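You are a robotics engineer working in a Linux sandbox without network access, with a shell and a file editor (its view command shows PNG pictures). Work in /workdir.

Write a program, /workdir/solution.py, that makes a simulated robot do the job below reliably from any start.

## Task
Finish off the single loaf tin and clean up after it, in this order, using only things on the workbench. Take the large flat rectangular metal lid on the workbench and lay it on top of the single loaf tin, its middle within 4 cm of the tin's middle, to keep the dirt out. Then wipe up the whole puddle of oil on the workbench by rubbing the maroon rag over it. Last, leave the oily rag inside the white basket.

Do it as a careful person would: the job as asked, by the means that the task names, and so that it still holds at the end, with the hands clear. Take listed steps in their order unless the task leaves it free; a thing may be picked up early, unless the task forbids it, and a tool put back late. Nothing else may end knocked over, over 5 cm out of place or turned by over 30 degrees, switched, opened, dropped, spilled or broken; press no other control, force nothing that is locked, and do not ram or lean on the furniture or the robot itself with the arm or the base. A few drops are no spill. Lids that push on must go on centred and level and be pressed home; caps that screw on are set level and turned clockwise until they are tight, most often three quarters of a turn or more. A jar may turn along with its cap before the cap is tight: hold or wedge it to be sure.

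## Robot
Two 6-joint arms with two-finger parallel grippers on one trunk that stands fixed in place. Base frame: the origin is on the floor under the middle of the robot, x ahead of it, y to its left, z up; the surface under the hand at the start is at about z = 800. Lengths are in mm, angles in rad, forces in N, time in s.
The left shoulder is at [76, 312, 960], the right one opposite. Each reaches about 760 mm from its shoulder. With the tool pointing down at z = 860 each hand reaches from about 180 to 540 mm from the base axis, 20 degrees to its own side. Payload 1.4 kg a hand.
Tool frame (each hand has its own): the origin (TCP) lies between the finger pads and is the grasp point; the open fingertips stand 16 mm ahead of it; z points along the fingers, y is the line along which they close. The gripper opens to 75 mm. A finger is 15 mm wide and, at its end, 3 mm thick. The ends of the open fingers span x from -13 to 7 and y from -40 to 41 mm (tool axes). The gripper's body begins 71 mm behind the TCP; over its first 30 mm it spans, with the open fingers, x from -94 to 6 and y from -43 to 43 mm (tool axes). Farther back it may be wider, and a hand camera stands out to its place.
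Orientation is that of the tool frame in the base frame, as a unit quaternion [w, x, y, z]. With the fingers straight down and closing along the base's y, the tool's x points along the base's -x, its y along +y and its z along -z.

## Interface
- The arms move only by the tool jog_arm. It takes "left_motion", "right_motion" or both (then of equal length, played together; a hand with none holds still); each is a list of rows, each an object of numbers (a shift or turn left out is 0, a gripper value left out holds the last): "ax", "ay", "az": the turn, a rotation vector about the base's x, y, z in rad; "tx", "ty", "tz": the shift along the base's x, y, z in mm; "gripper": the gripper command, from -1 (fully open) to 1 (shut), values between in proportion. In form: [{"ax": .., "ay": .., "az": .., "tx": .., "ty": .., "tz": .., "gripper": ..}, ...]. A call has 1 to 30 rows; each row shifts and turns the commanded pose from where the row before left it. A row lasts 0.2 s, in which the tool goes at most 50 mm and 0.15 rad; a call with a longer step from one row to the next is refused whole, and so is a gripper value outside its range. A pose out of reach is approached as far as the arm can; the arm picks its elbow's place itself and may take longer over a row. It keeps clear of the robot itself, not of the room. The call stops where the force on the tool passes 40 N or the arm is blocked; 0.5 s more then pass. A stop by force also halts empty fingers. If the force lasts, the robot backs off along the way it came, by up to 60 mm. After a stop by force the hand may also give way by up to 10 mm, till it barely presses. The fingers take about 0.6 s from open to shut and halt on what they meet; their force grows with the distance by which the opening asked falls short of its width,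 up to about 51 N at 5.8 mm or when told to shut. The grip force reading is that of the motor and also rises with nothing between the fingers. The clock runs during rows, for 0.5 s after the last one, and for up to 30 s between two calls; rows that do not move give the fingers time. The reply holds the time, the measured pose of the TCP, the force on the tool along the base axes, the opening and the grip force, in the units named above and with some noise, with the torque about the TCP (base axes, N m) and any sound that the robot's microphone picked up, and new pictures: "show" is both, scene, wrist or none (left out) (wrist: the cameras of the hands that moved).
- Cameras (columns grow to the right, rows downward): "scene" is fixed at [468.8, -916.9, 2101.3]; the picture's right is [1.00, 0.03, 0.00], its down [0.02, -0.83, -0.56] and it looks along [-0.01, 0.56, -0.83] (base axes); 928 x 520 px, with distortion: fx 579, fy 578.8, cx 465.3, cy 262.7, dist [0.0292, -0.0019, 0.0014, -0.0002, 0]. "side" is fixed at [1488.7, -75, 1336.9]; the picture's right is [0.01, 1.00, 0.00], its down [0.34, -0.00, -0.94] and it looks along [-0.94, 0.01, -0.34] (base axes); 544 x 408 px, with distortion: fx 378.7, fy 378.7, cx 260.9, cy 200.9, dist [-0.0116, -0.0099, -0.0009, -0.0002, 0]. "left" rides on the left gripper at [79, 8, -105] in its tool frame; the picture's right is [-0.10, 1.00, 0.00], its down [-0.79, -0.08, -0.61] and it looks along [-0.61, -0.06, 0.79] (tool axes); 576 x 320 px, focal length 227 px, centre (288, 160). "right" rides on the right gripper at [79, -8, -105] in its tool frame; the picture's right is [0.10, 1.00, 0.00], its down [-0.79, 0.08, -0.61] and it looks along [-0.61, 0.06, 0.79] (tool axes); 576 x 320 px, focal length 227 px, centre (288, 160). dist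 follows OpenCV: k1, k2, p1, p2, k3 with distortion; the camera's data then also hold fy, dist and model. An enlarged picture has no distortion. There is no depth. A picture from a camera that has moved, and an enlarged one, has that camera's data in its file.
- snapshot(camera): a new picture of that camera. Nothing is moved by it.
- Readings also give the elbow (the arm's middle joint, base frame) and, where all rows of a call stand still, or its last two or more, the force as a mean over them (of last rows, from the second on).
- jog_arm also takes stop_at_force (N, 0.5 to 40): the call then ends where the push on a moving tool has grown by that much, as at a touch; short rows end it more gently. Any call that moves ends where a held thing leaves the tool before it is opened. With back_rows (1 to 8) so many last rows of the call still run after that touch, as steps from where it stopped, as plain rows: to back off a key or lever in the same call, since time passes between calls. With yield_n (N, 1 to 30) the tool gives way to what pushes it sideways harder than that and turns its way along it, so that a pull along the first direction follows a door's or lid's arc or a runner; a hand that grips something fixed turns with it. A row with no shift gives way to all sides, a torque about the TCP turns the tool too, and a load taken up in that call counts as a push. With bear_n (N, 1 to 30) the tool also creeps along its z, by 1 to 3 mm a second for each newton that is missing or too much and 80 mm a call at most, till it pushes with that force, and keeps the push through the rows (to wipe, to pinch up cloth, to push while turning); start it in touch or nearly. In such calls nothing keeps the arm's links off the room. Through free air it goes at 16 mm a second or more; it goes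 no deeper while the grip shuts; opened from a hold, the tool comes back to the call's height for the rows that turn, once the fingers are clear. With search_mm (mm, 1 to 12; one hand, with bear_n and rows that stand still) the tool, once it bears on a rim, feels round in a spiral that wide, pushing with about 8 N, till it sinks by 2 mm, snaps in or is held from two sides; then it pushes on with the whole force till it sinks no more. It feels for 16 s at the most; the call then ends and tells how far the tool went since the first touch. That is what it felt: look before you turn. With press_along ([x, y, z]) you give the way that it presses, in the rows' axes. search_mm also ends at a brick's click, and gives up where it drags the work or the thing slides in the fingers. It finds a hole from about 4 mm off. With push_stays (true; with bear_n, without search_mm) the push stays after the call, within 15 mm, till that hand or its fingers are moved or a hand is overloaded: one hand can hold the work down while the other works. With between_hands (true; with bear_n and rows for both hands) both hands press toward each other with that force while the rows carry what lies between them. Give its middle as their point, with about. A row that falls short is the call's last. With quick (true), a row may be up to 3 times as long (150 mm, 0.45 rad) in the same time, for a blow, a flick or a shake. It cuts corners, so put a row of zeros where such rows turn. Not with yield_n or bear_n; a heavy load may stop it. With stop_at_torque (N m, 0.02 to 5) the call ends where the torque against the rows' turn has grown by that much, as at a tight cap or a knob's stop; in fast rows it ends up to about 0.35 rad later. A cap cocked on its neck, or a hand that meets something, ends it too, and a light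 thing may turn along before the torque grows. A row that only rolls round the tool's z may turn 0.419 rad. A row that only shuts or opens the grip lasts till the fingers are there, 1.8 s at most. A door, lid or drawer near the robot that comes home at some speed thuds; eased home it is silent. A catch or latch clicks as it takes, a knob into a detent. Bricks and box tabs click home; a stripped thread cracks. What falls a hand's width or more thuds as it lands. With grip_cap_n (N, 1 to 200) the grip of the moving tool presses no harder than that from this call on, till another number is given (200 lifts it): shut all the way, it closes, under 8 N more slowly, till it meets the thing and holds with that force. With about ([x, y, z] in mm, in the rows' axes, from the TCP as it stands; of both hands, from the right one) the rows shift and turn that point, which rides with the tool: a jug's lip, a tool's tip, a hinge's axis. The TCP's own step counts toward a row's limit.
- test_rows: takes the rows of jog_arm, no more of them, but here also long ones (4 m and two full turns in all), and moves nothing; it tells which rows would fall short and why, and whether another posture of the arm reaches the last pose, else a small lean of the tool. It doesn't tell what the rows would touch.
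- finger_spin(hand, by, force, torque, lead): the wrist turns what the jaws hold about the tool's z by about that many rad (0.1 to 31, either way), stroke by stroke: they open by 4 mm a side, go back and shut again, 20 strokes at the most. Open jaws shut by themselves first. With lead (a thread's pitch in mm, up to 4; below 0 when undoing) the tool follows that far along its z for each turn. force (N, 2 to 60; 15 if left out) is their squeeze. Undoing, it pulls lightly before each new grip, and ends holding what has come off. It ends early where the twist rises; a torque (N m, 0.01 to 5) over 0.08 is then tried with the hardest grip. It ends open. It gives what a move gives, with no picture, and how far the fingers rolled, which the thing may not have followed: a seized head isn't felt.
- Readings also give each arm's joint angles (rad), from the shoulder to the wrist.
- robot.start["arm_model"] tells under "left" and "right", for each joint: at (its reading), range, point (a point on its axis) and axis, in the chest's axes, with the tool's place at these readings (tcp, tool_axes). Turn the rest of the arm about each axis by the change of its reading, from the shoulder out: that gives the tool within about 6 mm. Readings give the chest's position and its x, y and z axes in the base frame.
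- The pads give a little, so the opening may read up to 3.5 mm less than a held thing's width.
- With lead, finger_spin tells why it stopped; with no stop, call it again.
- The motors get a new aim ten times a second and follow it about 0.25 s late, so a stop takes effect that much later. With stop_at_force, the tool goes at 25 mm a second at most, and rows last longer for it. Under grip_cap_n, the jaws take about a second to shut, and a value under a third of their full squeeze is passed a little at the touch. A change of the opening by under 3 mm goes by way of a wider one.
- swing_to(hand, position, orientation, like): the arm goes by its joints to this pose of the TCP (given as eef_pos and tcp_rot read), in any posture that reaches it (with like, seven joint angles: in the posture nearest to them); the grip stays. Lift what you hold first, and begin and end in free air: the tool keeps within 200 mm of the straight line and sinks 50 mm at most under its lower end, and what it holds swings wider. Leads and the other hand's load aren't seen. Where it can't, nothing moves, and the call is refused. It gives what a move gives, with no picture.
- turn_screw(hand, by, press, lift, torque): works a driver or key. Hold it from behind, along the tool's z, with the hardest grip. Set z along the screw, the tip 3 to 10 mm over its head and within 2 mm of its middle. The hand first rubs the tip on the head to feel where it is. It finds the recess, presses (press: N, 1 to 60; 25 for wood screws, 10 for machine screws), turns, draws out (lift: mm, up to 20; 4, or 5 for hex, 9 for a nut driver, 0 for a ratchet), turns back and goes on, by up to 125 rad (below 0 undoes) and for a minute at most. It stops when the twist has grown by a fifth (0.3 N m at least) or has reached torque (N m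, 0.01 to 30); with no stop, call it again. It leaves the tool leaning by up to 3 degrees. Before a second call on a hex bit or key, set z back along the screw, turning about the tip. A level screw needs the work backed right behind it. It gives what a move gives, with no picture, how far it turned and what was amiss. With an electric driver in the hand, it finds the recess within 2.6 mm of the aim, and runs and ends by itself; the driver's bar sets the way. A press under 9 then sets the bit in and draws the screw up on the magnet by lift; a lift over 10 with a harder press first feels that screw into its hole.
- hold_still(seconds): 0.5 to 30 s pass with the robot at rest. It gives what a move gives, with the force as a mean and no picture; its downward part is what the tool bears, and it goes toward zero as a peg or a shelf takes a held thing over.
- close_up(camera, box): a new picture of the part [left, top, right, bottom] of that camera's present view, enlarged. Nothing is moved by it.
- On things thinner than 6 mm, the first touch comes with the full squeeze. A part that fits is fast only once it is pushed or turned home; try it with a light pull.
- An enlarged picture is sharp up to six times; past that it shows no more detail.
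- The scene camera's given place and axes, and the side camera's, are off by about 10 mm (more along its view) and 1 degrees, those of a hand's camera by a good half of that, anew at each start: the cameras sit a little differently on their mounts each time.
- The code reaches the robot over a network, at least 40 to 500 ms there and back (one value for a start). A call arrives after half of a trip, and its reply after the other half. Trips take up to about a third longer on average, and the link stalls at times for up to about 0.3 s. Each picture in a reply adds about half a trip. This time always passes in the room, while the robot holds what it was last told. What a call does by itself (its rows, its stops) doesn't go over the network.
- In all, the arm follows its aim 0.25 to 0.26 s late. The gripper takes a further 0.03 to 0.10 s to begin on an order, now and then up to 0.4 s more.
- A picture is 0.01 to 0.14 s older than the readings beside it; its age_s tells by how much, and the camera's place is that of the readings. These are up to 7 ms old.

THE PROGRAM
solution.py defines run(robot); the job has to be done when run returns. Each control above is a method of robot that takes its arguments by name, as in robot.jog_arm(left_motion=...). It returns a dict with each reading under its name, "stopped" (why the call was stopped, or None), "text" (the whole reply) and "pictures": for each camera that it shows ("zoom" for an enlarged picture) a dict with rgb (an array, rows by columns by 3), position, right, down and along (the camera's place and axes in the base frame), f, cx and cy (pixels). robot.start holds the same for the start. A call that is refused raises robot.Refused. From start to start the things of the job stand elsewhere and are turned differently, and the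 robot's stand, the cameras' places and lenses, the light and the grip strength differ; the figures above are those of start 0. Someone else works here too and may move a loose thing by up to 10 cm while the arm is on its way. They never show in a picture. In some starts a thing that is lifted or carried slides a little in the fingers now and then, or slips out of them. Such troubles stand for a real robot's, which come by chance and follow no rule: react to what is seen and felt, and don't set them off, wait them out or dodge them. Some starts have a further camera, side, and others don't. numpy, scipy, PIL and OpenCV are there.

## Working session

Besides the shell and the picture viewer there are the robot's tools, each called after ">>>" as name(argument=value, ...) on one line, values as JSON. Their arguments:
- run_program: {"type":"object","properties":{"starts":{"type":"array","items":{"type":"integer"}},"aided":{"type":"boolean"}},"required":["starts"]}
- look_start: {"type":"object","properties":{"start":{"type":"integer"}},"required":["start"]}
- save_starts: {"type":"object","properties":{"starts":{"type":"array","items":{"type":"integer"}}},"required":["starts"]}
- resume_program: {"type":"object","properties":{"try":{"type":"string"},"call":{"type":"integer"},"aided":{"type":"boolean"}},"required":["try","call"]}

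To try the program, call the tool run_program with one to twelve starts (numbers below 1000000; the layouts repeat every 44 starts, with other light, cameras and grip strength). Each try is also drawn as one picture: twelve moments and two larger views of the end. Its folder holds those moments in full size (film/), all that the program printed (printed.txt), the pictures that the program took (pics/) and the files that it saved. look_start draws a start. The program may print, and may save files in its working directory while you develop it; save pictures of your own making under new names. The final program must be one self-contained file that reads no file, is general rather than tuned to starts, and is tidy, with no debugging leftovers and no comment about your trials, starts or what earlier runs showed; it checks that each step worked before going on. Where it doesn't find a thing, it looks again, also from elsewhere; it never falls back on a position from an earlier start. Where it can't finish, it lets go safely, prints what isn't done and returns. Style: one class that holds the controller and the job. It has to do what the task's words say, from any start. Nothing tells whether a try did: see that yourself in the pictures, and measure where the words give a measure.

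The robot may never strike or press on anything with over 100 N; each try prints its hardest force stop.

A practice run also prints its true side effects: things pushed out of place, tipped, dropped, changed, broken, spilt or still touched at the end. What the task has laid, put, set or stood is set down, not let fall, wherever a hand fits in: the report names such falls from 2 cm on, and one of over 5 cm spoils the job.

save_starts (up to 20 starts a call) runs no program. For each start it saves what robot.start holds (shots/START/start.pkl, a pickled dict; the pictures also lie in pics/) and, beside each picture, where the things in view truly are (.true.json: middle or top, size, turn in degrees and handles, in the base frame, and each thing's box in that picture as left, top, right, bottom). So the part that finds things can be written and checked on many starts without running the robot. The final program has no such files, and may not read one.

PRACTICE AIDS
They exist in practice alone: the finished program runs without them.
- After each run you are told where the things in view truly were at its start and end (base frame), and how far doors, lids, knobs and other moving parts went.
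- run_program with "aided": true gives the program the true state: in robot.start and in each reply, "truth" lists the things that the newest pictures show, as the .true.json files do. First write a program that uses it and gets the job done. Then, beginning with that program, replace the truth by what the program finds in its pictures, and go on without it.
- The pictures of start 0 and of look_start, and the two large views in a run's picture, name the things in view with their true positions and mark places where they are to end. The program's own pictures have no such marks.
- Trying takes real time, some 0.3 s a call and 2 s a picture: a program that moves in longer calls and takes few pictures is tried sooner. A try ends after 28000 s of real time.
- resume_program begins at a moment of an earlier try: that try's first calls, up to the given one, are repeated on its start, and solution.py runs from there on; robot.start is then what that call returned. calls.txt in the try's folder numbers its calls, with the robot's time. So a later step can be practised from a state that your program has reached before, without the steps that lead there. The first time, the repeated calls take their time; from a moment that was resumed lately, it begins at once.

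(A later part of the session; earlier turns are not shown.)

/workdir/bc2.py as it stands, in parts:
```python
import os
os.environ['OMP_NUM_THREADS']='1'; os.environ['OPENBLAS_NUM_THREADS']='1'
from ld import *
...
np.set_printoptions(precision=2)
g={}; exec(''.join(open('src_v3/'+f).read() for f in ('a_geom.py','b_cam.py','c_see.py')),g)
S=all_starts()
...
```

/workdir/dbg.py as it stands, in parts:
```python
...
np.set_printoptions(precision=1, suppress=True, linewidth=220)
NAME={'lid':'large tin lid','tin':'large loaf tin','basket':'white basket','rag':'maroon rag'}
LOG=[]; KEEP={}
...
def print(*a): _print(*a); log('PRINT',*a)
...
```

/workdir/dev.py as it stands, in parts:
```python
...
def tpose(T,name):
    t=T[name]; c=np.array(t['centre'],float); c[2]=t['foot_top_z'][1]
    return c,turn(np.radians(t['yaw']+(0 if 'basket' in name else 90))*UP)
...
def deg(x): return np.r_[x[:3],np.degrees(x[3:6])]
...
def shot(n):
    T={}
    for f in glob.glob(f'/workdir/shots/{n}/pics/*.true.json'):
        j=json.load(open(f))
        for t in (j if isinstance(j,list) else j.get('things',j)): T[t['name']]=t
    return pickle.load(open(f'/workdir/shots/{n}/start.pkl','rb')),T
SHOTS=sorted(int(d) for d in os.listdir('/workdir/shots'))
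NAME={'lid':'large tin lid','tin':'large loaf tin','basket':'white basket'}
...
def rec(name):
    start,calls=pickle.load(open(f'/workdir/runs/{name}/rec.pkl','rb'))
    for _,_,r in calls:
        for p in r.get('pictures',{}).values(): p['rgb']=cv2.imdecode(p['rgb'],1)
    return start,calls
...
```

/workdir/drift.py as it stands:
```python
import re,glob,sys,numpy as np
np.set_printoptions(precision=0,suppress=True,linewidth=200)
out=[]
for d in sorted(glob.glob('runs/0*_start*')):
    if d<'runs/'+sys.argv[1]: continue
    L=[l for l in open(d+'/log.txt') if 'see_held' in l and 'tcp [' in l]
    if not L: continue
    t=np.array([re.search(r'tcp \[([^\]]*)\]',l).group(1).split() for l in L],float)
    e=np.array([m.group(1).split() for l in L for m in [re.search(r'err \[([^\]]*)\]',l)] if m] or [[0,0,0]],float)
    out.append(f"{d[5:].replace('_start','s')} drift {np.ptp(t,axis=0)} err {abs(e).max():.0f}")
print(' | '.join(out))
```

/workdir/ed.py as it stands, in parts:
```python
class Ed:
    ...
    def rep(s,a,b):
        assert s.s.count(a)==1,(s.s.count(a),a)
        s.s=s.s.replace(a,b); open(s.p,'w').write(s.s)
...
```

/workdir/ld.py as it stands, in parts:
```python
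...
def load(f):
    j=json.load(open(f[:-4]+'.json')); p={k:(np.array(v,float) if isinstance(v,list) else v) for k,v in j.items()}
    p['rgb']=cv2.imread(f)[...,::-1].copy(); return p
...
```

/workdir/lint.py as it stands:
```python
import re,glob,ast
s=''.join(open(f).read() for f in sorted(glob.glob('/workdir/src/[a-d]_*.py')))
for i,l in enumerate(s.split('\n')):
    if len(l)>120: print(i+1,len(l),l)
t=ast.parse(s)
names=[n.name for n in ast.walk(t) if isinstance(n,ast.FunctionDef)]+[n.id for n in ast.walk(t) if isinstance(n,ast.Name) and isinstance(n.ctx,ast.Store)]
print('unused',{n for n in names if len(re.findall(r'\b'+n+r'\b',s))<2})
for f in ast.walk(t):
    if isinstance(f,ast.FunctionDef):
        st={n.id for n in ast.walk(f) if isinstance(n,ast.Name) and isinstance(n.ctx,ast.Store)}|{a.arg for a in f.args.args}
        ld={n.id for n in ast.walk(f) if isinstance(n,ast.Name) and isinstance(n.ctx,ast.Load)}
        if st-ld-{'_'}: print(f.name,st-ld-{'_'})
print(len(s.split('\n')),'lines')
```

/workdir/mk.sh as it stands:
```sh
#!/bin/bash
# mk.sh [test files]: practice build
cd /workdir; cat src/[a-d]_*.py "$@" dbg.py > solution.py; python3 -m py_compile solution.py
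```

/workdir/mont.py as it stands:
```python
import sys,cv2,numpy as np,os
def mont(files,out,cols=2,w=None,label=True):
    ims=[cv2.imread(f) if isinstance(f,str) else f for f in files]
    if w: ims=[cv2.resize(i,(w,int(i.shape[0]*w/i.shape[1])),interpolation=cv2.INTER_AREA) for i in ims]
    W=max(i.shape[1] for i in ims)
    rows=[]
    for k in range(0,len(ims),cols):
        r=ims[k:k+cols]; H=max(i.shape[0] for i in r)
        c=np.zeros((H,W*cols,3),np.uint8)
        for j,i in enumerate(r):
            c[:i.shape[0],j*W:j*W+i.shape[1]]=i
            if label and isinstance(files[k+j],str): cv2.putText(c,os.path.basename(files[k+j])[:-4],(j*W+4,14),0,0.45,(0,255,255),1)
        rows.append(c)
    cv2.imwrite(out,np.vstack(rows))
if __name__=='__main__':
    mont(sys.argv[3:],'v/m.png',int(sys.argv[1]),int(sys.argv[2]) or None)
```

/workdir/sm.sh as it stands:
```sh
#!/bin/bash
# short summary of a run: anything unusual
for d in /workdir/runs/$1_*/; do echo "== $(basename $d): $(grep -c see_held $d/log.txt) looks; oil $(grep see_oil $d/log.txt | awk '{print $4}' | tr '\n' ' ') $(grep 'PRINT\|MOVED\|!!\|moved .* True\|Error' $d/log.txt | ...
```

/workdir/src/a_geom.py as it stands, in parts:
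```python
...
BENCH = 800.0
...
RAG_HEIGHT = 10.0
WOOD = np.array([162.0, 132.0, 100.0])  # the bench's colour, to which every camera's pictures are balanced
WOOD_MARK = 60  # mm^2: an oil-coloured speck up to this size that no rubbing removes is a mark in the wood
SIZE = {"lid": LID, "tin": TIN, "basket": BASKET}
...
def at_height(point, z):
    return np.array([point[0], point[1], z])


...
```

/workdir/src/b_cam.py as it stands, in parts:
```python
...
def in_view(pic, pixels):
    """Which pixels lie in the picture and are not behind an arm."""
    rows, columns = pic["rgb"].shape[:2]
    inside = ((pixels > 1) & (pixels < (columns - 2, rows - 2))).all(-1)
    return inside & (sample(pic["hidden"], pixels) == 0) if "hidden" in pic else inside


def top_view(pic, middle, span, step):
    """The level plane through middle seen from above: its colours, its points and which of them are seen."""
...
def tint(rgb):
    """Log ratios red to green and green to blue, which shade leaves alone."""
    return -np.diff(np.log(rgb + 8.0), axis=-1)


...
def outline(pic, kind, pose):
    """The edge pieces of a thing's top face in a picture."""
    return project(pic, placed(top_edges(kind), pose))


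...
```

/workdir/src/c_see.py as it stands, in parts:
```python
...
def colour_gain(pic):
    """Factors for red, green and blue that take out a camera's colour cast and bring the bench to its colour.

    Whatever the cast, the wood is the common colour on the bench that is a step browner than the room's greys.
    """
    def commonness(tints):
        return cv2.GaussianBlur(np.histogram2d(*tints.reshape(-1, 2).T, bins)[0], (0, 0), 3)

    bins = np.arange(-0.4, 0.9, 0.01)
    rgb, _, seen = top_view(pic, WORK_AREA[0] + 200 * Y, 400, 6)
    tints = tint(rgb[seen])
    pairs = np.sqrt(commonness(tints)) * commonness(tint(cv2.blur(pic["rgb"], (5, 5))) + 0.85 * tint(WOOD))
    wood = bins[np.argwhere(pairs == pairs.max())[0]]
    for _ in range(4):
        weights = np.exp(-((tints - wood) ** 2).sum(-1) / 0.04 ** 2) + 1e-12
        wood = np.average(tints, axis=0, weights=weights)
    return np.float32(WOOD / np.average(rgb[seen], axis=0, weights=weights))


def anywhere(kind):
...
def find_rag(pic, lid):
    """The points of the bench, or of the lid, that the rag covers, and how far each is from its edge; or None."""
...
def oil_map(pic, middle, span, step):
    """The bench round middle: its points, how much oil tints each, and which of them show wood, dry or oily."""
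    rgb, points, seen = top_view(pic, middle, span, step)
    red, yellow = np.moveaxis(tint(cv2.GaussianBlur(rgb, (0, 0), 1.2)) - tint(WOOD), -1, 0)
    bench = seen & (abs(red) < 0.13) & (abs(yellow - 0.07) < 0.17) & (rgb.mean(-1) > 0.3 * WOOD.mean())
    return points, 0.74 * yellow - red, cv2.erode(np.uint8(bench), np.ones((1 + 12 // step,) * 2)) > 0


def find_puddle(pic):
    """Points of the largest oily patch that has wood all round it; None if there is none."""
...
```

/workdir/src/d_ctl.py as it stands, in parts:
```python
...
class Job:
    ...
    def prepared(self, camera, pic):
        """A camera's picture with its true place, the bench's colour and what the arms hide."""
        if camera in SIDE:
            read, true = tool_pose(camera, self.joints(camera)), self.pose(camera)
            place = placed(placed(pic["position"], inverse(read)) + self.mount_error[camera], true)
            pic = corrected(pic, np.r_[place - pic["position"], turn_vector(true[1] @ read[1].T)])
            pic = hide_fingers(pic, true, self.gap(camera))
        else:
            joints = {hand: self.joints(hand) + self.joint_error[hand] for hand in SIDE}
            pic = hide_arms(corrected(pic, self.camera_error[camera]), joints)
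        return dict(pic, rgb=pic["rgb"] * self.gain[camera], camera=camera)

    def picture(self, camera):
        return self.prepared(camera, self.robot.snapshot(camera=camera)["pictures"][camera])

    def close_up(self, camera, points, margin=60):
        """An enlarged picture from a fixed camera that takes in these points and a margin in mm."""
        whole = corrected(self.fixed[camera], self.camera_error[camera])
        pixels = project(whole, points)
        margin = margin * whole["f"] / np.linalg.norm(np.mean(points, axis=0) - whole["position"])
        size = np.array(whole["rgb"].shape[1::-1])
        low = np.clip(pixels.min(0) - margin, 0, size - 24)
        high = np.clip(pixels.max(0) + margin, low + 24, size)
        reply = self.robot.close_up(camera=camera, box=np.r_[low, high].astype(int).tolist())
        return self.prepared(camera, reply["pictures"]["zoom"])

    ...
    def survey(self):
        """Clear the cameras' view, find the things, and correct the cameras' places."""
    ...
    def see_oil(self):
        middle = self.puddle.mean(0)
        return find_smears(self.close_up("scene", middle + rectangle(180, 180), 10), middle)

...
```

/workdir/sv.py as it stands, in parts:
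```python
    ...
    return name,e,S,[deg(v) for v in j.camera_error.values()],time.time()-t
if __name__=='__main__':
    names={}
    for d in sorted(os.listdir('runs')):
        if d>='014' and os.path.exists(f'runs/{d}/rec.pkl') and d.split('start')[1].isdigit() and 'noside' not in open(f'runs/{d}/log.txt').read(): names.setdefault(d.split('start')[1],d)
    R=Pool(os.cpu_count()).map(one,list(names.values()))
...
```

View /workdir/v/m.png

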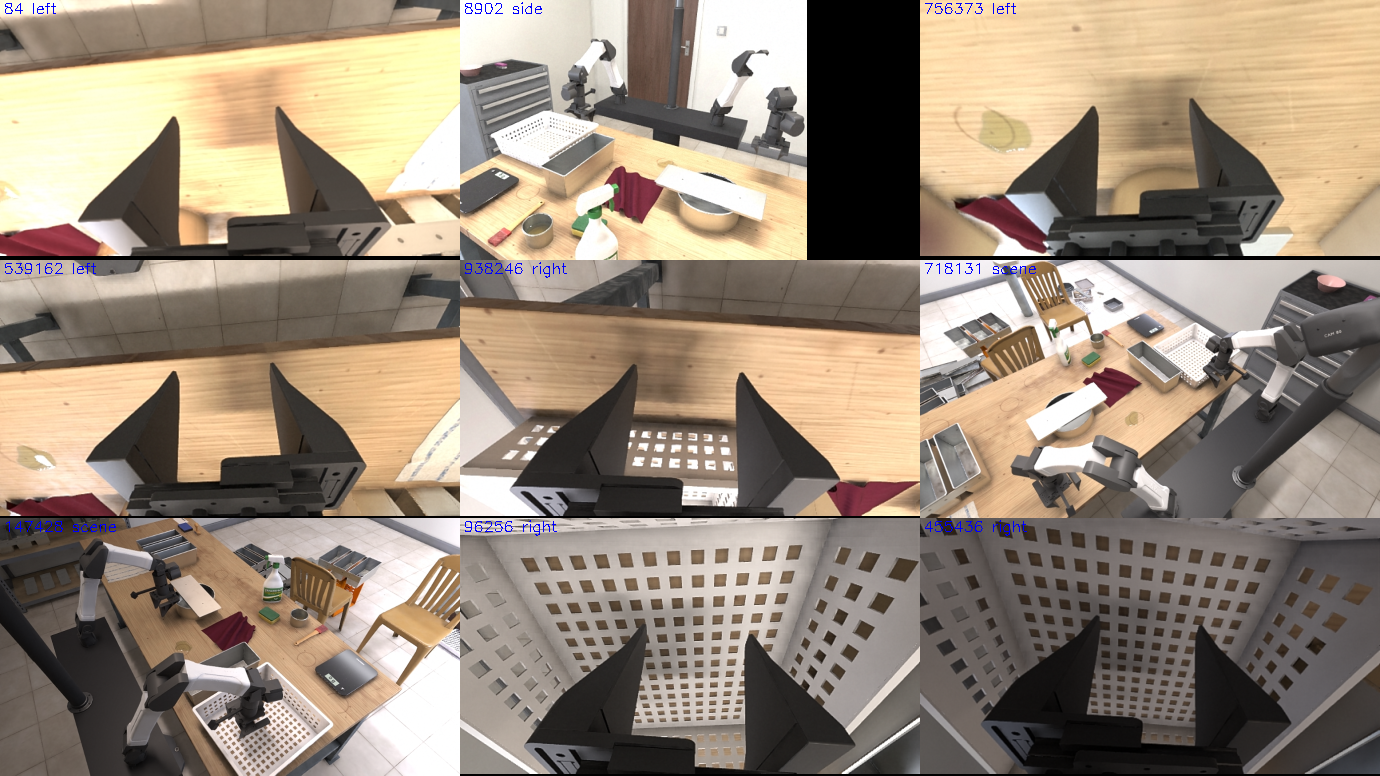

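```bash
cd /workdir && python3 - <<'EOF'
from ed import Ed
a,b,c,d=(Ed('src/'+f) for f in ('a_geom.py','b_cam.py','c_see.py','d_ctl.py'))
c.rep('''    tints = tint(rgb[seen])
''','''    colours = rgb[seen & (rgb.max(-1) < BURNT_OUT)]
    tints = tint(colours)
''')
c.rep('''np.average(rgb[seen], axis=0, weights=weights))

''','''np.average(colours, axis=0, weights=weights))


def balanced(rgb, gain):
    """A picture's colours times the gain, with burnt-out red and blue restored from the green."""
    true = rgb * gain
    _, green, blue = cv2.split(true)
    likely = cv2.merge([green * ((green + 8) / (blue + 8)) ** WOOD_HUE, green, green])
    return np.where(rgb >= BURNT_OUT, np.maximum(true, likely), true)

''')
c.rep('0.74 * yellow','WOOD_HUE * yellow')
a.rep('''WOOD_MARK = 60''','''WOOD_HUE = 0.74  # the ratio of the wood's two tints, which is the same for pale and dark grain
BURNT_OUT = 245
WOOD_MARK = 60''')
d.rep('rgb=pic["rgb"] * self.gain[camera]','rgb=balanced(pic["rgb"], self.gain[camera])')
EOF
cat > st.py <<'EOF'
# stress test of the finding code on recorded runs with synthetic casts / exposures
import sys,os
os.environ['OMP_NUM_THREADS']='1'; os.environ['OPENBLAS_NUM_THREADS']='1'
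from dev import *
import dev
cv2.setNumThreads(1)
from multiprocessing import Pool
G=dict(none=(1,1,1),warm=(1.18,1,.87),blue=(.84,1,1.15),green=(.92,1.08,.92),pink=(1.08,.92,1.08),over=(1.5,1.5,1.5),under=(.5,.5,.5))
def one(a):
    name,mode=a
    s,C=pickle.load(open(f'/workdir/runs/{name}/rec.pkl','rb'))
    def spoil(rgb): return np.uint8(np.clip(rgb*np.array(G[mode]),0,255)+.5*0)
    for c in ('scene',): s['pictures'][c]['rgb']=spoil(s['pictures'][c]['rgb'])
    def get(c):
        f=spoil if c[1]['camera']=='scene' else (lambda x:x)
        return dict(c[2],pictures={k:dict(p,rgb=f(cv2.imdecode(p['rgb'],1))) for k,p in c[2]['pictures'].items()})
    k=[i for i,c in enumerate(C) if c[0]=='jog_arm'][4]; W=[C[:k]]
    class R:
        start=s; Refused=RuntimeError
        def snapshot(_,camera): return get([c for c in W[0] if c[0]=='snapshot' and c[1]['camera']=='scene'][0])
        def close_up(_,camera,box):
            return get(min((c for c in W[0] if c[0]=='close_up' and c[1]['camera']==camera),key=lambda c:abs(np.subtract(c[1]['box'],box)).sum()))
    j=Job(R())
    for c in C[:4]: j.readings.update(c[2])
    j.park=lambda h:None
    j.locate=lambda k:j.things.get(k,[0])
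    j.survey()
    T={t['name']:t for r in [s]+[c[2] for c in C[:k]] for t in r.get('truth',[])}
    bad=[]
    for kk in NAME:
        if kk not in j.things: bad.append('no '+kk)
        else:
            e=np.linalg.norm((j.things[kk][0]-T[NAME[kk]]['centre'])[:2])
            if e>(20 if kk=='basket' else 9): bad.append(f'{kk} off {e:.0f}')
    lid=tpose(T,NAME['lid']); pic=j.picture('scene')
    r=find_rag(pic,lid)
    if r is None or np.linalg.norm((r[0].mean(0)-T['maroon rag']['centre'])[:2])>50: bad.append('rag')
    P=find_puddle(pic); m=at_height(lid[0]+[-184,-217,0],BENCH)
    if P is None: bad.append('no puddle')
    elif np.linalg.norm(P.mean(0)-m)>15 or not 2500<len(P)*9<5500: bad.append(f'puddle off {np.linalg.norm(P.mean(0)-m):.0f} area {len(P)*9}')
    for c in C: j.readings.update({k:v for k,v in c[2].items() if k!='pictures'})
    W[0]=C[-3:]; j.puddle=m[None]; o=j.see_oil()
    if o is None or len(o): bad.append(f'smears {None if o is None else len(o)}')
    return name,mode,bad
if __name__=='__main__':
    names=[d for d in sorted(os.listdir('runs')) if d[:3] in ('020','025','026') and os.path.exists(f'runs/{d}/rec.pkl') and '114689' not in d]
    R=Pool(os.cpu_count()).map(one,[(n,m) for m in (sys.argv[1:] or G) for n in names],1)
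    for m in (sys.argv[1:] or G):
        Q=[r for r in R if r[1]==m and r[2]]; print('==',m,len(Q),'of',len(names),'; '.join(r[0].replace('_start','s')+' '+','.join(r[2]) for r in Q))
EOF
nproc; time python3 st.py
```

```text
2
== none 0 of 34 
== warm 0 of 34 
== blue 0 of 34 
== green 0 of 34 
== pink 0 of 34 
== over 9 of 34 020s13349 no basket; 020s259996 no basket; 020s484441 no basket; 025s119868 basket off 39; 025s264053 no basket,no puddle; 025s842495 basket off 61; 026s527856 basket off 66; 026s855862 basket off 56; 026s867002 basket off 69
== under 0 of 34 
real	4m15.288s
user	8m13.983s
sys	0m6.629s
```

```bash
cd /workdir && cat > sc.py <<'EOF'
# screen saved starts (start pictures only, arms not parked)
import sys,os
os.environ['OMP_NUM_THREADS']='1'; os.environ['OPENBLAS_NUM_THREADS']='1'
from dev import *
cv2.setNumThreads(1)
from multiprocessing import Pool
def one(n):
    s,T=shot(n)
    class R:
        start=s; Refused=RuntimeError
        def snapshot(_,camera): return s
        def close_up(_,camera,box):
            p=s['pictures'][camera]; l,t,r,b=box; k=max(1,min(4,p['rgb'].shape[1]//(r-l),p['rgb'].shape[0]//(b-t)))
            return {'pictures':{'zoom':dict(p,rgb=cv2.resize(p['rgb'][t:b,l:r],None,fx=k,fy=k,interpolation=cv2.INTER_CUBIC),f=p['f']*k,fy=p.get('fy',p['f'])*k,cx=(p['cx']-l+.5)*k-.5,cy=(p['cy']-t+.5)*k-.5)}}
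    j=Job(R()); j.park=lambda h:None; j.locate=lambda k:j.things.get(k,[0]); j.survey()
    bad=[]
    for kk in NAME:
        if kk not in j.things:
            pic=j.picture('scene'); bad.append(f'no {kk} (seen {in_view(pic,outline(pic,kk,tpose(T,NAME[kk]))).mean():.1f})')
        else:
            e=np.linalg.norm((j.things[kk][0]-T[NAME[kk]]['centre'])[:2])
            if e>(30 if kk=='basket' else 12): bad.append(f'{kk} off {e:.0f}')
    lid=tpose(T,NAME['lid']); pic=j.picture('scene')
    r=find_rag(pic,lid)
    if r is None or np.linalg.norm((r[0].mean(0)-T['maroon rag']['centre'])[:2])>50: bad.append('rag')
    P=find_puddle(pic); m=at_height(lid[0]+[-184,-217,0],BENCH)
    vis=top_view(pic,m,50,5)[2].mean()
    if vis>.9:
        if P is None: bad.append('no puddle')
        elif np.linalg.norm(P.mean(0)-m)>15 or not 2500<len(P)*9<5500: bad.append(f'puddle off {np.linalg.norm(P.mean(0)-m):.0f} area {len(P)*9}')
    if not j.mount_error['left'].any() or np.linalg.norm(j.mount_error['left'])>19: bad.append(f"mount {j.mount_error['left']}")
    e=np.array([deg(v) for v in j.camera_error.values()])
    if abs(e[:,3:]).max()>2.2: bad.append(f'cam {abs(e[:,3:]).max():.1f}')
    return n,bad
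ran={d.split('start')[1] for d in os.listdir('runs')}
N=[n for n in SHOTS if str(n) not in ran]
R=Pool(2).map(one,N,1)
print(len(N))
for n,b in R:
    if b: print(n,n%44,'; '.join(b))
EOF
time python3 sc.py; cat fault_base.py | head -30
```

```text
115
14 14 basket off 50
20 20 basket off 40
134 2 no tin (seen 0.6)
5006 34 no lid (seen 1.0)
5009 37 basket off 75
5011 39 tin off 18; basket off 38
5016 0 no basket (seen 0.7)
5017 1 basket off 43
40016 20 basket off 67
65430 2 basket off 37
188375 11 basket off 82
209310 2 basket off 47
357102 42 basket off 72
418028 28 basket off 66
440006 6 basket off 45
461497 25 basket off 88
461618 14 basket off 70
552874 14 basket off 95
636902 2 basket off 37
691814 2 basket off 33
721449 25 basket off 32
787215 11 basket off 55
796650 30 basket off 68
801712 32 basket off 66
802492 20 basket off 64
811118 22 basket off 36


# ======== injected faults (practice only)
TINS={(597,-101):0,(676,-99):1,(547,-120):2,(641,-85):3,(527,-120):4,(766,-120):5,(620,-120):6,(627,-120):7,(772,-120):8,(695,-105):9,(713,-120):10,(685,-107):11,(560,-170):12,(664,-153):13,(709,-70):14,(546,-120):16,(624,-120):17,(745,-120):18,(562,-120):20,(492,-120):21,(556,-120):22,(672,-120):23,(657,-120):24,(635,-109):25,(625,-63):26,(693,-160):27,(462,-170):28,(682,-145):29,(582,-120):30,(489,-320):31,(491,-70):32}
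FAULT=set()
def once(name):
    if name in FAULT:
        FAULT.discard(name); print('INJECT',name); return True
_init=Job.__init__
def init(j,robot):
    global PINCH_REACH
    t=[t for t in robot.start['truth'] if t['name']=='large loaf tin']
    if t:
        FAULT.update(PLAN.get(TINS[min(TINS,key=lambda k:np.linalg.norm(np.subtract(k,t[0]['centre'][:2])))],'').split())
    if once('noside'): robot.start['pictures'].pop('side',0)
    if once('drawin'):
        PINCH_REACH=560.0; Job.pinch_room.__defaults__=(560.0,); Job._rp.__defaults__=(560.0,)
    _init(j,robot)
Job.__init__=init
Job._rp=Job.rag_pinch
_carry_rag=Job.carry_rag
def carry_rag(j,hand,point,height):
    for name,h,f in (('drop1',250,0.3),('drop2',270,0.7),('drop3',440,0.45),('drop4',440,0.65)):
        if height==h and once(name):
            here=j.aimed(hand)[0]
            _carry_rag(j,hand,here+(point-here)*f,height); j.grip(hand,40); j.grip(hand,0)
    _carry_rag(j,hand,point,height)
Job.carry_rag=carry_rag
_lay=Job.lay_lid
def lay_lid(j,tin):
real	1m47.449s
user	3m28.677s
sys	0m1.700s
```

```bash
cd /workdir && python3 lint.py && ./mk.sh && echo built
```

```text
unused {'__init__'}
1276 lines
built
```

>>> run_program(starts=[40,84,8902,5006,5011,147428,552874,461497,188375,756373], aided=true)

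```text
start 40: the program ran to its end; ended at 189 s after 128 calls; force stops 0; side effects: none; picture: runs/034_start40/film.png
truly, at the start (base frame, mm): large tin lid middle [650.0, 366.0, 885.0], turned 0.0 degrees; large loaf tin middle [666.0, -115.0, 855.0], turned 90.0 degrees; maroon rag middle [713.0, 100.0, 808.0], its own corners [[589.0, 197.0, 800.0], [606.0, -28.0, 803.0], [818.0, 52.0, 800.0], [824.0, 214.0, 802.0]], 77% lying open; white basket middle [608.0, -395.0, 850.0], turned -84.0 degrees; 21 cm round tin middle [650.0, 370.0, 840.0], turned -90.0 degrees; striped drying cloth middle [450.0, 951.0, 801.0], its own corners [[330.0, 1083.0, 801.0], [316.0, 835.0, 803.0], [570.0, 821.0, 801.0], [581.0, 1070.0, 803.0]], 97% lying open
truly, at the end (base frame, mm): large tin lid middle [659.0, -114.0, 907.0], turned -89.0 degrees; large loaf tin middle [666.0, -115.0, 855.0], turned 91.0 degrees; maroon rag middle [599.0, -400.0, 827.0], its own corners [[639.0, -358.0, 844.0], [632.0, -370.0, 804.0], [592.0, -339.0, 804.0], [620.0, -420.0, 804.0]], 17% lying open; white basket middle [608.0, -395.0, 850.0], turned -84.0 degrees
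truly, parts that move: spray bottle trigger turns from 0 (shut) to 20 (open) degrees: -0 at the start, -0 to -0 on the way, -0 at the end; kitchen scale tare button slides from 0 (shut) to 2 (open) mm: -0 at the start, -0 to -0 on the way, -0 at the end
Done: the lid is on the loaf tin, the oil is wiped up, and the rag is in the basket.

start 84: the program ran to its end; ended at 210 s after 127 calls; force stops 0; side effects: none; picture: runs/034_start84/film.png
truly, at the start (base frame, mm): large tin lid middle [650.0, 366.0, 885.0], turned 0.0 degrees; large loaf tin middle [666.0, -115.0, 855.0], turned 90.0 degrees; maroon rag middle [713.0, 100.0, 808.0], its own corners [[589.0, 197.0, 800.0], [606.0, -28.0, 803.0], [818.0, 52.0, 800.0], [824.0, 214.0, 802.0]], 77% lying open; white basket middle [608.0, -395.0, 850.0], turned -84.0 degrees; 21 cm round tin middle [650.0, 370.0, 840.0], turned -90.0 degrees; striped drying cloth middle [450.0, 951.0, 801.0], its own corners [[330.0, 1083.0, 801.0], [316.0, 835.0, 803.0], [570.0, 821.0, 801.0], [581.0, 1070.0, 803.0]], 97% lying open
truly, at the end (base frame, mm): large tin lid middle [659.0, -114.0, 907.0], turned -90.0 degrees; large loaf tin middle [665.0, -115.0, 855.0], turned 90.0 degrees; maroon rag middle [612.0, -397.0, 827.0], its own corners [[620.0, -367.0, 804.0], [611.0, -382.0, 804.0], [639.0, -402.0, 809.0], [622.0, -389.0, 831.0]], 17% lying open; white basket middle [608.0, -395.0, 850.0], turned -84.0 degrees
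truly, parts that move: spray bottle trigger turns from 0 (shut) to 20 (open) degrees: -0 at the start, -0 to -0 on the way, -0 at the end; kitchen scale tare button slides from 0 (shut) to 2 (open) mm: -0 at the start, -0 to -0 on the way, -0 at the end
Done: the lid is on the loaf tin, the oil is wiped up, and the rag is in the basket.

start 8902: the program ran to its end; ended at 188 s after 127 calls; force stops 0; side effects: none; picture: runs/034_start8902/film.png
truly, at the start (base frame, mm): large tin lid middle [650.0, 416.0, 885.0], turned 0.0 degrees; large loaf tin middle [709.0, -70.0, 855.0], turned -90.0 degrees; maroon rag middle [713.0, 150.0, 808.0], its own corners [[589.0, 247.0, 800.0], [606.0, 22.0, 803.0], [818.0, 102.0, 800.0], [824.0, 264.0, 802.0]], 77% lying open; white basket middle [627.0, -348.0, 850.0], turned 92.0 degrees; 21 cm round tin middle [650.0, 420.0, 840.0], turned -90.0 degrees
truly, at the end (base frame, mm): large tin lid middle [702.0, -69.0, 907.0], turned -90.0 degrees; large loaf tin middle [708.0, -70.0, 855.0], turned -90.0 degrees; maroon rag middle [615.0, -346.0, 828.0], its own corners [[612.0, -302.0, 804.0], [575.0, -333.0, 819.0], [541.0, -345.0, 804.0], [613.0, -364.0, 808.0]], 20% lying open; white basket middle [627.0, -348.0, 850.0], turned 92.0 degrees
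truly, parts that move: spray bottle trigger turns from 0 (shut) to 20 (open) degrees: -0 at the start, -0 to -0 on the way, -0 at the end; kitchen scale tare button slides from 0 (shut) to 2 (open) mm: -0 at the start, -0 to -0 on the way, -0 at the end
Done: the lid is on the loaf tin, the oil is wiped up, and the rag is in the basket.

start 5006: the program ran to its end; ended at 205 s after 129 calls; force stops 0; side effects: none; picture: runs/034_start5006/film.png
truly, at the start (base frame, mm): large tin lid middle [650.0, 366.0, 885.0], turned 0.0 degrees; large loaf tin middle [677.0, -120.0, 855.0], turned -90.0 degrees; maroon rag middle [713.0, 100.0, 808.0], its own corners [[589.0, 197.0, 800.0], [606.0, -28.0, 803.0], [818.0, 52.0, 800.0], [824.0, 214.0, 802.0]], 77% lying open; white basket middle [597.0, -375.0, 850.0], turned -90.0 degrees; 21 cm round tin middle [650.0, 370.0, 840.0], turned -90.0 degrees; striped drying cloth middle [450.0, 951.0, 801.0], its own corners [[330.0, 1083.0, 801.0], [316.0, 835.0, 803.0], [570.0, 821.0, 801.0], [581.0, 1070.0, 803.0]], 97% lying open
truly, at the end (base frame, mm): large tin lid middle [670.0, -118.0, 907.0], turned -90.0 degrees; large loaf tin middle [676.0, -120.0, 855.0], turned -90.0 degrees; maroon rag middle [594.0, -367.0, 828.0], its own corners [[567.0, -349.0, 804.0], [561.0, -346.0, 808.0], [575.0, -383.0, 811.0], [573.0, -353.0, 817.0]], 15% lying open; white basket middle [597.0, -375.0, 850.0], turned -90.0 degrees
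truly, parts that move: spray bottle trigger turns from 0 (shut) to 20 (open) degrees: -0 at the start, -0 to -0 on the way, -0 at the end; kitchen scale tare button slides from 0 (shut) to 2 (open) mm: -0 at the start, -0 to -0 on the way, -0 at the end
Done: the lid is on the loaf tin, the oil is wiped up, and the rag is in the basket.

start 5011: the program ran to its end; ended at 247 s after 138 calls; force stops 0; side effects: none; picture: runs/034_start5011/film.png
truly, at the start (base frame, mm): large tin lid middle [650.0, 366.0, 885.0], turned 0.0 degrees; large loaf tin middle [638.0, -120.0, 855.0], turned -90.0 degrees; maroon rag middle [713.0, 100.0, 808.0], its own corners [[589.0, 197.0, 800.0], [606.0, -28.0, 803.0], [818.0, 52.0, 800.0], [824.0, 214.0, 802.0]], 77% lying open; white basket middle [611.0, -399.0, 850.0], turned -176.0 degrees; 21 cm round tin middle [650.0, 370.0, 840.0], turned -90.0 degrees; striped drying cloth middle [450.0, 951.0, 801.0], its own corners [[330.0, 1083.0, 801.0], [316.0, 835.0, 803.0], [570.0, 821.0, 801.0], [581.0, 1070.0, 803.0]], 97% lying open
truly, at the end (base frame, mm): large tin lid middle [632.0, -119.0, 907.0], turned -90.0 degrees; large loaf tin middle [638.0, -120.0, 855.0], turned -90.0 degrees; maroon rag middle [617.0, -396.0, 823.0], its own corners [[584.0, -321.0, 806.0], [586.0, -380.0, 821.0], [526.0, -416.0, 804.0], [621.0, -412.0, 804.0]], 19% lying open; white basket middle [611.0, -399.0, 850.0], turned -176.0 degrees
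truly, parts that move: spray bottle trigger turns from 0 (shut) to 20 (open) degrees: -0 at the start, -0 to -0 on the way, -0 at the end; kitchen scale tare button slides from 0 (shut) to 2 (open) mm: -0 at the start, -0 to -0 on the way, -0 at the end
Done: the lid is on the loaf tin, the oil is wiped up, and the rag is in the basket.

start 147428: the program ran to its end; ended at 216 s after 126 calls; force stops 0; side effects: none; picture: runs/034_start147428/film.png
truly, at the start (base frame, mm): large tin lid middle [600.0, 316.0, 885.0], turned 0.0 degrees; large loaf tin middle [462.0, -170.0, 855.0], turned -90.0 degrees; maroon rag middle [663.0, 50.0, 808.0], its own corners [[539.0, 147.0, 800.0], [556.0, -78.0, 803.0], [768.0, 2.0, 800.0], [774.0, 164.0, 802.0]], 77% lying open; white basket middle [474.0, -426.0, 850.0], turned 4.0 degrees; 21 cm round tin middle [600.0, 320.0, 840.0], turned -90.0 degrees
truly, at the end (base frame, mm): large tin lid middle [455.0, -170.0, 907.0], turned -90.0 degrees; large loaf tin middle [461.0, -170.0, 855.0], turned -90.0 degrees; maroon rag middle [478.0, -434.0, 824.0], its own corners [[478.0, -393.0, 810.0], [438.0, -374.0, 811.0], [428.0, -417.0, 807.0], [475.0, -442.0, 804.0]], 24% lying open; white basket middle [474.0, -426.0, 850.0], turned 4.0 degrees
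truly, parts that move: spray bottle trigger turns from 0 (shut) to 20 (open) degrees: -0 at the start, -0 to -0 on the way, -0 at the end; kitchen scale tare button slides from 0 (shut) to 2 (open) mm: -0 at the start, -0 to -0 on the way, -0 at the end
Done: the lid is on the loaf tin, the oil is wiped up, and the rag is in the basket.

start 552874: the program ran to its end; ended at 227 s after 126 calls; force stops 0; side effects: none; picture: runs/034_start552874/film.png
truly, at the start (base frame, mm): large tin lid middle [650.0, 416.0, 885.0], turned 0.0 degrees; large loaf tin middle [709.0, -70.0, 855.0], turned -90.0 degrees; maroon rag middle [713.0, 150.0, 808.0], its own corners [[589.0, 247.0, 800.0], [606.0, 22.0, 803.0], [818.0, 102.0, 800.0], [824.0, 264.0, 802.0]], 77% lying open; white basket middle [627.0, -348.0, 850.0], turned 92.0 degrees; 21 cm round tin middle [650.0, 420.0, 840.0], turned -90.0 degrees
truly, at the end (base frame, mm): large tin lid middle [702.0, -68.0, 907.0], turned -90.0 degrees; large loaf tin middle [709.0, -70.0, 855.0], turned -90.0 degrees; maroon rag middle [635.0, -354.0, 829.0], its own corners [[619.0, -294.0, 818.0], [629.0, -328.0, 804.0], [566.0, -375.0, 814.0], [652.0, -320.0, 804.0]], 18% lying open; white basket middle [627.0, -348.0, 850.0], turned 92.0 degrees
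truly, parts that move: spray bottle trigger turns from 0 (shut) to 20 (open) degrees: -0 at the start, -0 to -0 on the way, -0 at the end; kitchen scale tare button slides from 0 (shut) to 2 (open) mm: -0 at the start, -0 to -0 on the way, -0 at the end
Done: the lid is on the loaf tin, the oil is wiped up, and the rag is in the basket.

start 461497: the program ran to its end; ended at 193 s after 131 calls; force stops 0; side effects: none; picture: runs/034_start461497/film.png
truly, at the start (base frame, mm): large tin lid middle [600.0, 366.0, 885.0], turned 0.0 degrees; large loaf tin middle [635.0, -109.0, 855.0], turned 87.0 degrees; maroon rag middle [663.0, 100.0, 808.0], its own corners [[539.0, 197.0, 800.0], [556.0, -28.0, 803.0], [768.0, 52.0, 800.0], [774.0, 214.0, 802.0]], 77% lying open; white basket middle [523.0, -398.0, 850.0], turned -82.0 degrees; 21 cm round tin middle [600.0, 370.0, 840.0], turned -90.0 degrees; striped drying cloth middle [400.0, 951.0, 801.0], its own corners [[280.0, 1083.0, 801.0], [266.0, 835.0, 803.0], [520.0, 821.0, 801.0], [531.0, 1070.0, 803.0]], 97% lying open
truly, at the end (base frame, mm): large tin lid middle [627.0, -107.0, 907.0], turned -93.0 degrees; large loaf tin middle [634.0, -109.0, 855.0], turned 87.0 degrees; maroon rag middle [528.0, -408.0, 825.0], its own corners [[488.0, -380.0, 818.0], [500.0, -370.0, 804.0], [474.0, -405.0, 804.0], [556.0, -398.0, 804.0]], 18% lying open; white basket middle [523.0, -398.0, 850.0], turned -82.0 degrees
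truly, parts that move: spray bottle trigger turns from 0 (shut) to 20 (open) degrees: -0 at the start, -0 to -0 on the way, -0 at the end; kitchen scale tare button slides from 0 (shut) to 2 (open) mm: -0 at the start, -0 to -0 on the way, -0 at the end
Done: the lid is on the loaf tin, the oil is wiped up, and the rag is in the basket.

start 188375: the program ran to its end; ended at 222 s after 126 calls; force stops 0; side effects: none; picture: runs/034_start188375/film.png
truly, at the start (base frame, mm): large tin lid middle [650.0, 366.0, 885.0], turned 0.0 degrees; large loaf tin middle [685.0, -107.0, 855.0], turned 92.0 degrees; maroon rag middle [713.0, 100.0, 808.0], its own corners [[589.0, 197.0, 800.0], [606.0, -28.0, 803.0], [818.0, 52.0, 800.0], [824.0, 214.0, 802.0]], 77% lying open; white basket middle [497.0, -388.0, 850.0], turned -85.0 degrees; 21 cm round tin middle [650.0, 370.0, 840.0], turned -90.0 degrees
truly, at the end (base frame, mm): large tin lid middle [678.0, -106.0, 907.0], turned -88.0 degrees; large loaf tin middle [685.0, -107.0, 855.0], turned 92.0 degrees; maroon rag middle [499.0, -393.0, 825.0], its own corners [[560.0, -309.0, 809.0], [450.0, -371.0, 805.0], [478.0, -369.0, 805.0], [537.0, -395.0, 804.0]], 22% lying open; white basket middle [497.0, -388.0, 850.0], turned -85.0 degrees
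truly, parts that move: spray bottle trigger turns from 0 (shut) to 20 (open) degrees: -0 at the start, -0 to -0 on the way, -0 at the end; kitchen scale tare button slides from 0 (shut) to 2 (open) mm: -0 at the start, -0 to -0 on the way, -0 at the end
Done: the lid is on the loaf tin, the oil is wiped up, and the rag is in the basket.

start 756373: the program ran to its end; ended at 216 s after 134 calls; force stops 0; side effects: none; picture: runs/034_start756373/film.png
truly, at the start (base frame, mm): large tin lid middle [650.0, 316.0, 885.0], turned 0.0 degrees; large loaf tin middle [664.0, -153.0, 855.0], turned 91.0 degrees; maroon rag middle [713.0, 50.0, 808.0], its own corners [[589.0, 147.0, 800.0], [606.0, -78.0, 803.0], [818.0, 2.0, 800.0], [824.0, 164.0, 802.0]], 77% lying open; white basket middle [659.0, -445.0, 850.0], turned 172.0 degrees; 21 cm round tin middle [650.0, 320.0, 840.0], turned -90.0 degrees
truly, at the end (base frame, mm): large tin lid middle [657.0, -152.0, 907.0], turned -89.0 degrees; large loaf tin middle [663.0, -153.0, 855.0], turned 91.0 degrees; maroon rag middle [681.0, -447.0, 825.0], its own corners [[691.0, -343.0, 819.0], [666.0, -425.0, 809.0], [677.0, -430.0, 804.0], [700.0, -469.0, 804.0]], 18% lying open; white basket middle [659.0, -445.0, 850.0], turned 172.0 degrees
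truly, parts that move: spray bottle trigger turns from 0 (shut) to 20 (open) degrees: -0 at the start, -0 to -0 on the way, -0 at the end; kitchen scale tare button slides from 0 (shut) to 2 (open) mm: -0 at the start, -0 to -0 on the way, -0 at the end
Done: the lid is on the loaf tin, the oil is wiped up, and the rag is in the basket.
```

```bash
cd /workdir; ./sm.sh 034; python3 drift.py 034; for d in runs/034_*; do echo $(basename $d) $(grep -m1 true_cameras $d/log.txt | tr -s ' ' | sed 's/.*\] \[\([0-9 ]*\)\] /\1 | /' | cut -c1-120) arm $(grep -m1 true_arm $d/log.txt | tr -s ' ' | grep -o '\[[0-9]*\]'); done; grep -h 'see_held\|lid_is_on\|locate' runs/034_start5006/log.txt | tr -s ' ' | cut -c1-170
```

```text
== 034_start147428: 7 looks; oil 0 0  
== 034_start188375: 7 looks; oil 0 0  
== 034_start40: 7 looks; oil 0 0  
== 034_start461497: 8 looks; oil 0 0  
== 034_start5006: 7 looks; oil 0 0  
== 034_start5011: 7 looks; oil 46 0 0  
== 034_start552874: 7 looks; oil 0 0  
== 034_start756373: 8 looks; oil 0 0  
== 034_start84: 7 looks; oil 0 0  
== 034_start8902: 7 looks; oil 0 0  
034s147428 drift [2. 3. 5.] err 3 | 034s188375 drift [2. 4. 8.] err 2 | 034s40 drift [3. 4. 3.] err 1 | 034s461497 drift [6. 3. 2.] err 2 | 034s5006 drift [6. 3. 5.] err 2 | 034s5011 drift [6. 3. 3.] err 2 | 034s552874 drift [2. 3. 2.] err 2 | 034s756373 drift [6. 3. 6.] err 1 | 034s84 drift [2. 6. 4.] err 3 | 034s8902 drift [2. 3. 3.] err 2
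034_start147428 87 100 100 100 71 98 88 93 | basket [-1.9 0.7] lid [-0.5 0.6] tin [-1.1 0.1] arm [100]
034_start188375 88 100 100 100 92 100 100 86 | basket [-0.4 0.9] lid [-0.7 -0. ] tin [0.8 0.8] arm [100]
034_start40 92 100 100 100 96 100 100 96 | basket [-0.3 0.8] lid [-0.7 0.5] tin [1. 1.] arm [100]
034_start461497 94 100 100 100 89 100 100 100 | basket [-0.5 0.6] lid [-0.8 0.5] tin [0.7 0.7] arm [100]
034_start5006 92 100 100 100 65 100 82 90 | basket [-0.4 0.4] lid [-0. -0.] tin [0.4 0. ] arm [95]
034_start5011 74 100 100 96 100 100 100 100 | basket [-1. -0.7] lid [-0. -1.8] tin [-0.4 0.1] arm [100]
034_start552874 92 100 100 93 98 100 100 100 | basket [-1.1 -0.4] lid [-0.4 -0.8] tin [ 0.6 -0.5] arm [100]
034_start756373 94 100 100 100 90 100 100 86 | basket [-0.2 0.5] lid [-0.5 0.4] tin [1. 1.2] arm [100]
034_start84 95 100 100 100 98 100 100 86 | basket [-0.2 -1.6] lid [ 0.7 -1.7] tin [ 0.9 -0.8] arm [100]
034_start8902 90 100 100 100 96 74 100 90 | basket [-1.7 -0.3] lid [-1.2 -1.5] tin [-0.7 -0.1] arm [100]
 9.2 #18 locate lid [649.9 365.9 890. ] [89.9 0. 0. ] err [-0.1 -0.1 0. ] [100 16]
 29.7 #33 see_held_lid [-26.3 317. 43.2] [-26.1 653. 41.9] roll -0.21 tcp [-145.1 0.3 -2.2] [100 79 8 81] err [ 0.7 -1. 0.6]
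 33.0 #36 see_held_lid [-93.3 164.9 59.8] [103.6 437.2 58.7] roll 1.54 tcp [-149.3 0.2 -1.1] [100 100 16 100] err [ 0.2 -1.9 1.2]
 37.2 #40 see_held_lid [-170.3 3.1 58.8] [165.3 3.8 41.6] roll 0.20 tcp [-150.5 -2.1 2.7] [100 100 94 100] err [-0.1 0.5 0.2]
 39.3 #44 see_held_lid [-162.4 -4.2 41.3] [173.5 -5.9 35.8] roll -0.17 tcp [-149.7 0.6 1.6] [100 95 94 100] err [-0.1 1. 0.6]
 40.8 #47 see_held_lid [-158.6 1.4 27.4] [177.3 -1.3 21.7] roll -0.20 tcp [-149.1 -0.2 2.4] [100 95 70 100] err [-0.3 1.1 0.6]
 42.5 #50 see_held_lid [-155.9 0.4 22.3] [179.5 -0.2 2.5] roll -0.50 tcp [-149.5 -0.7 2.1] [100 88 70 100] err [0.2 1.1 0.4]
 45.5 #53 see_held_lid [-154.6 1.4 23.6] [180.7 0.1 2. ] roll -0.64 tcp [-150.8 -2.5 2.8] [100 96 70 94] err [-0.6 0.8 0.8]
 61.9 #64 lid_is_on True lid [ 669.8 -117.7 913.3] [ 0.1 0.1 -0.4] err [-0.2 0.3 1.3] [100 91 70 100]
 203.0 #128 lid_is_on True lid [ 669.9 -117.8 913.4] [ 0. 0.1 -0.4] err [-0.1 0.2 1.4] [100 88 70 100]
```

```bash
cd /workdir && cat src/[a-d]_*.py > solution.py && python3 -m py_compile solution.py && python3 lint.py; grep -n -i 'truth\|open(\|pickle\|debug\|trial\|start [0-9]' solution.py; md5sum solution.py; sed -n 10,34p solution.py; sed -n '/^def colour_gain/,/^def anywhere/p' solution.py; for n in 79 85 744226 468269 981362 166360 662958 23069 112436 315805 447815 273647 76607 370666 887387 770985 165667 477268 785245 921589 235691 11347; do ls -d runs/*_start$n shots/$n 2>/dev/null; done; echo checked
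```

```text
unused {'__init__'}
1276 lines
f5583b6ae198a7719bdf2ed65314eb4c  solution.py
X, Y, UP = np.eye(3)

# Sizes of the things, in mm. A thing's own x runs along its length.
BENCH = 800.0
LID = (337.0, 128.0, 10.0)
TIN = (318.0, 120.0, 110.0)
BASKET = (361.0, 341.0, 100.0)
ROUND_TIN = (105.0, 80.0)  # radius and height of the tin that the lid starts on
RAG_HEIGHT = 10.0
WOOD = np.array([162.0, 132.0, 100.0])  # the bench's colour, to which every camera's pictures are balanced
WOOD_HUE = 0.74  # the ratio of the wood's two tints, which is the same for pale and dark grain
BURNT_OUT = 245
WOOD_MARK = 60  # mm^2: an oil-coloured speck up to this size that no rubbing removes is a mark in the wood
SIZE = {"lid": LID, "tin": TIN, "basket": BASKET}
TOP = {"basket": BENCH + BASKET[2], "lid": BENCH + ROUND_TIN[1] + LID[2], "tin": BENCH + TIN[2]}
WORK_AREA = (np.array([600.0, 0.0, BENCH]), 700.0)

# The robot: the beam that carries the arms, and the arms' links and joint ranges.
BEAM = np.array([[-80.0, -433.0, 794.5], [162.0, 433.0, 857.5]])
SIDE = {"left": 1, "right": -1}
UPPER_ARM, FOREARM, FOREARM_BEND, WRIST, HAND, HAND_OFFSET = 264.0, 252.2, 0.24, 74.0, 166.3, 44.1
HAND_CAMERA = np.array([79.0, 0.0, -105.0])
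PINCH_REACH, TOUCH_REACH = 645.0, 720.0
LIMITS = np.array([[-2.55, 2.99], [-1.5, 2.03], [0.24, 3.02], [-1.51, 1.51], [0.08, 3.06], [-2.03, 2.03]])

def colour_gain(pic):
    """Factors for red, green and blue that take out a camera's colour cast and bring the bench to its colour.

    Whatever the cast, the wood is the common colour on the bench that is a step browner than the room's greys.
    """
    def commonness(tints):
        return cv2.GaussianBlur(np.histogram2d(*tints.reshape(-1, 2).T, bins)[0], (0, 0), 3)

    bins = np.arange(-0.4, 0.9, 0.01)
    rgb, _, seen = top_view(pic, WORK_AREA[0] + 200 * Y, 400, 6)
    colours = rgb[seen & (rgb.max(-1) < BURNT_OUT)]
    tints = tint(colours)
    pairs = np.sqrt(commonness(tints)) * commonness(tint(cv2.blur(pic["rgb"], (5, 5))) + 0.85 * tint(WOOD))
    wood = bins[np.argwhere(pairs == pairs.max())[0]]
    for _ in range(4):
        weights = np.exp(-((tints - wood) ** 2).sum(-1) / 0.04 ** 2) + 1e-12
        wood = np.average(tints, axis=0, weights=weights)
    return np.float32(WOOD / np.average(colours, axis=0, weights=weights))


def balanced(rgb, gain):
    """A picture's colours times the gain, with burnt-out red and blue restored from the green."""
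    true = rgb * gain
    _, green, blue = cv2.split(true)
    likely = cv2.merge([green * ((green + 8) / (blue + 8)) ** WOOD_HUE, green, green])
    return np.where(rgb >= BURNT_OUT, np.maximum(true, likely), true)


def anywhere(kind):
checked
```

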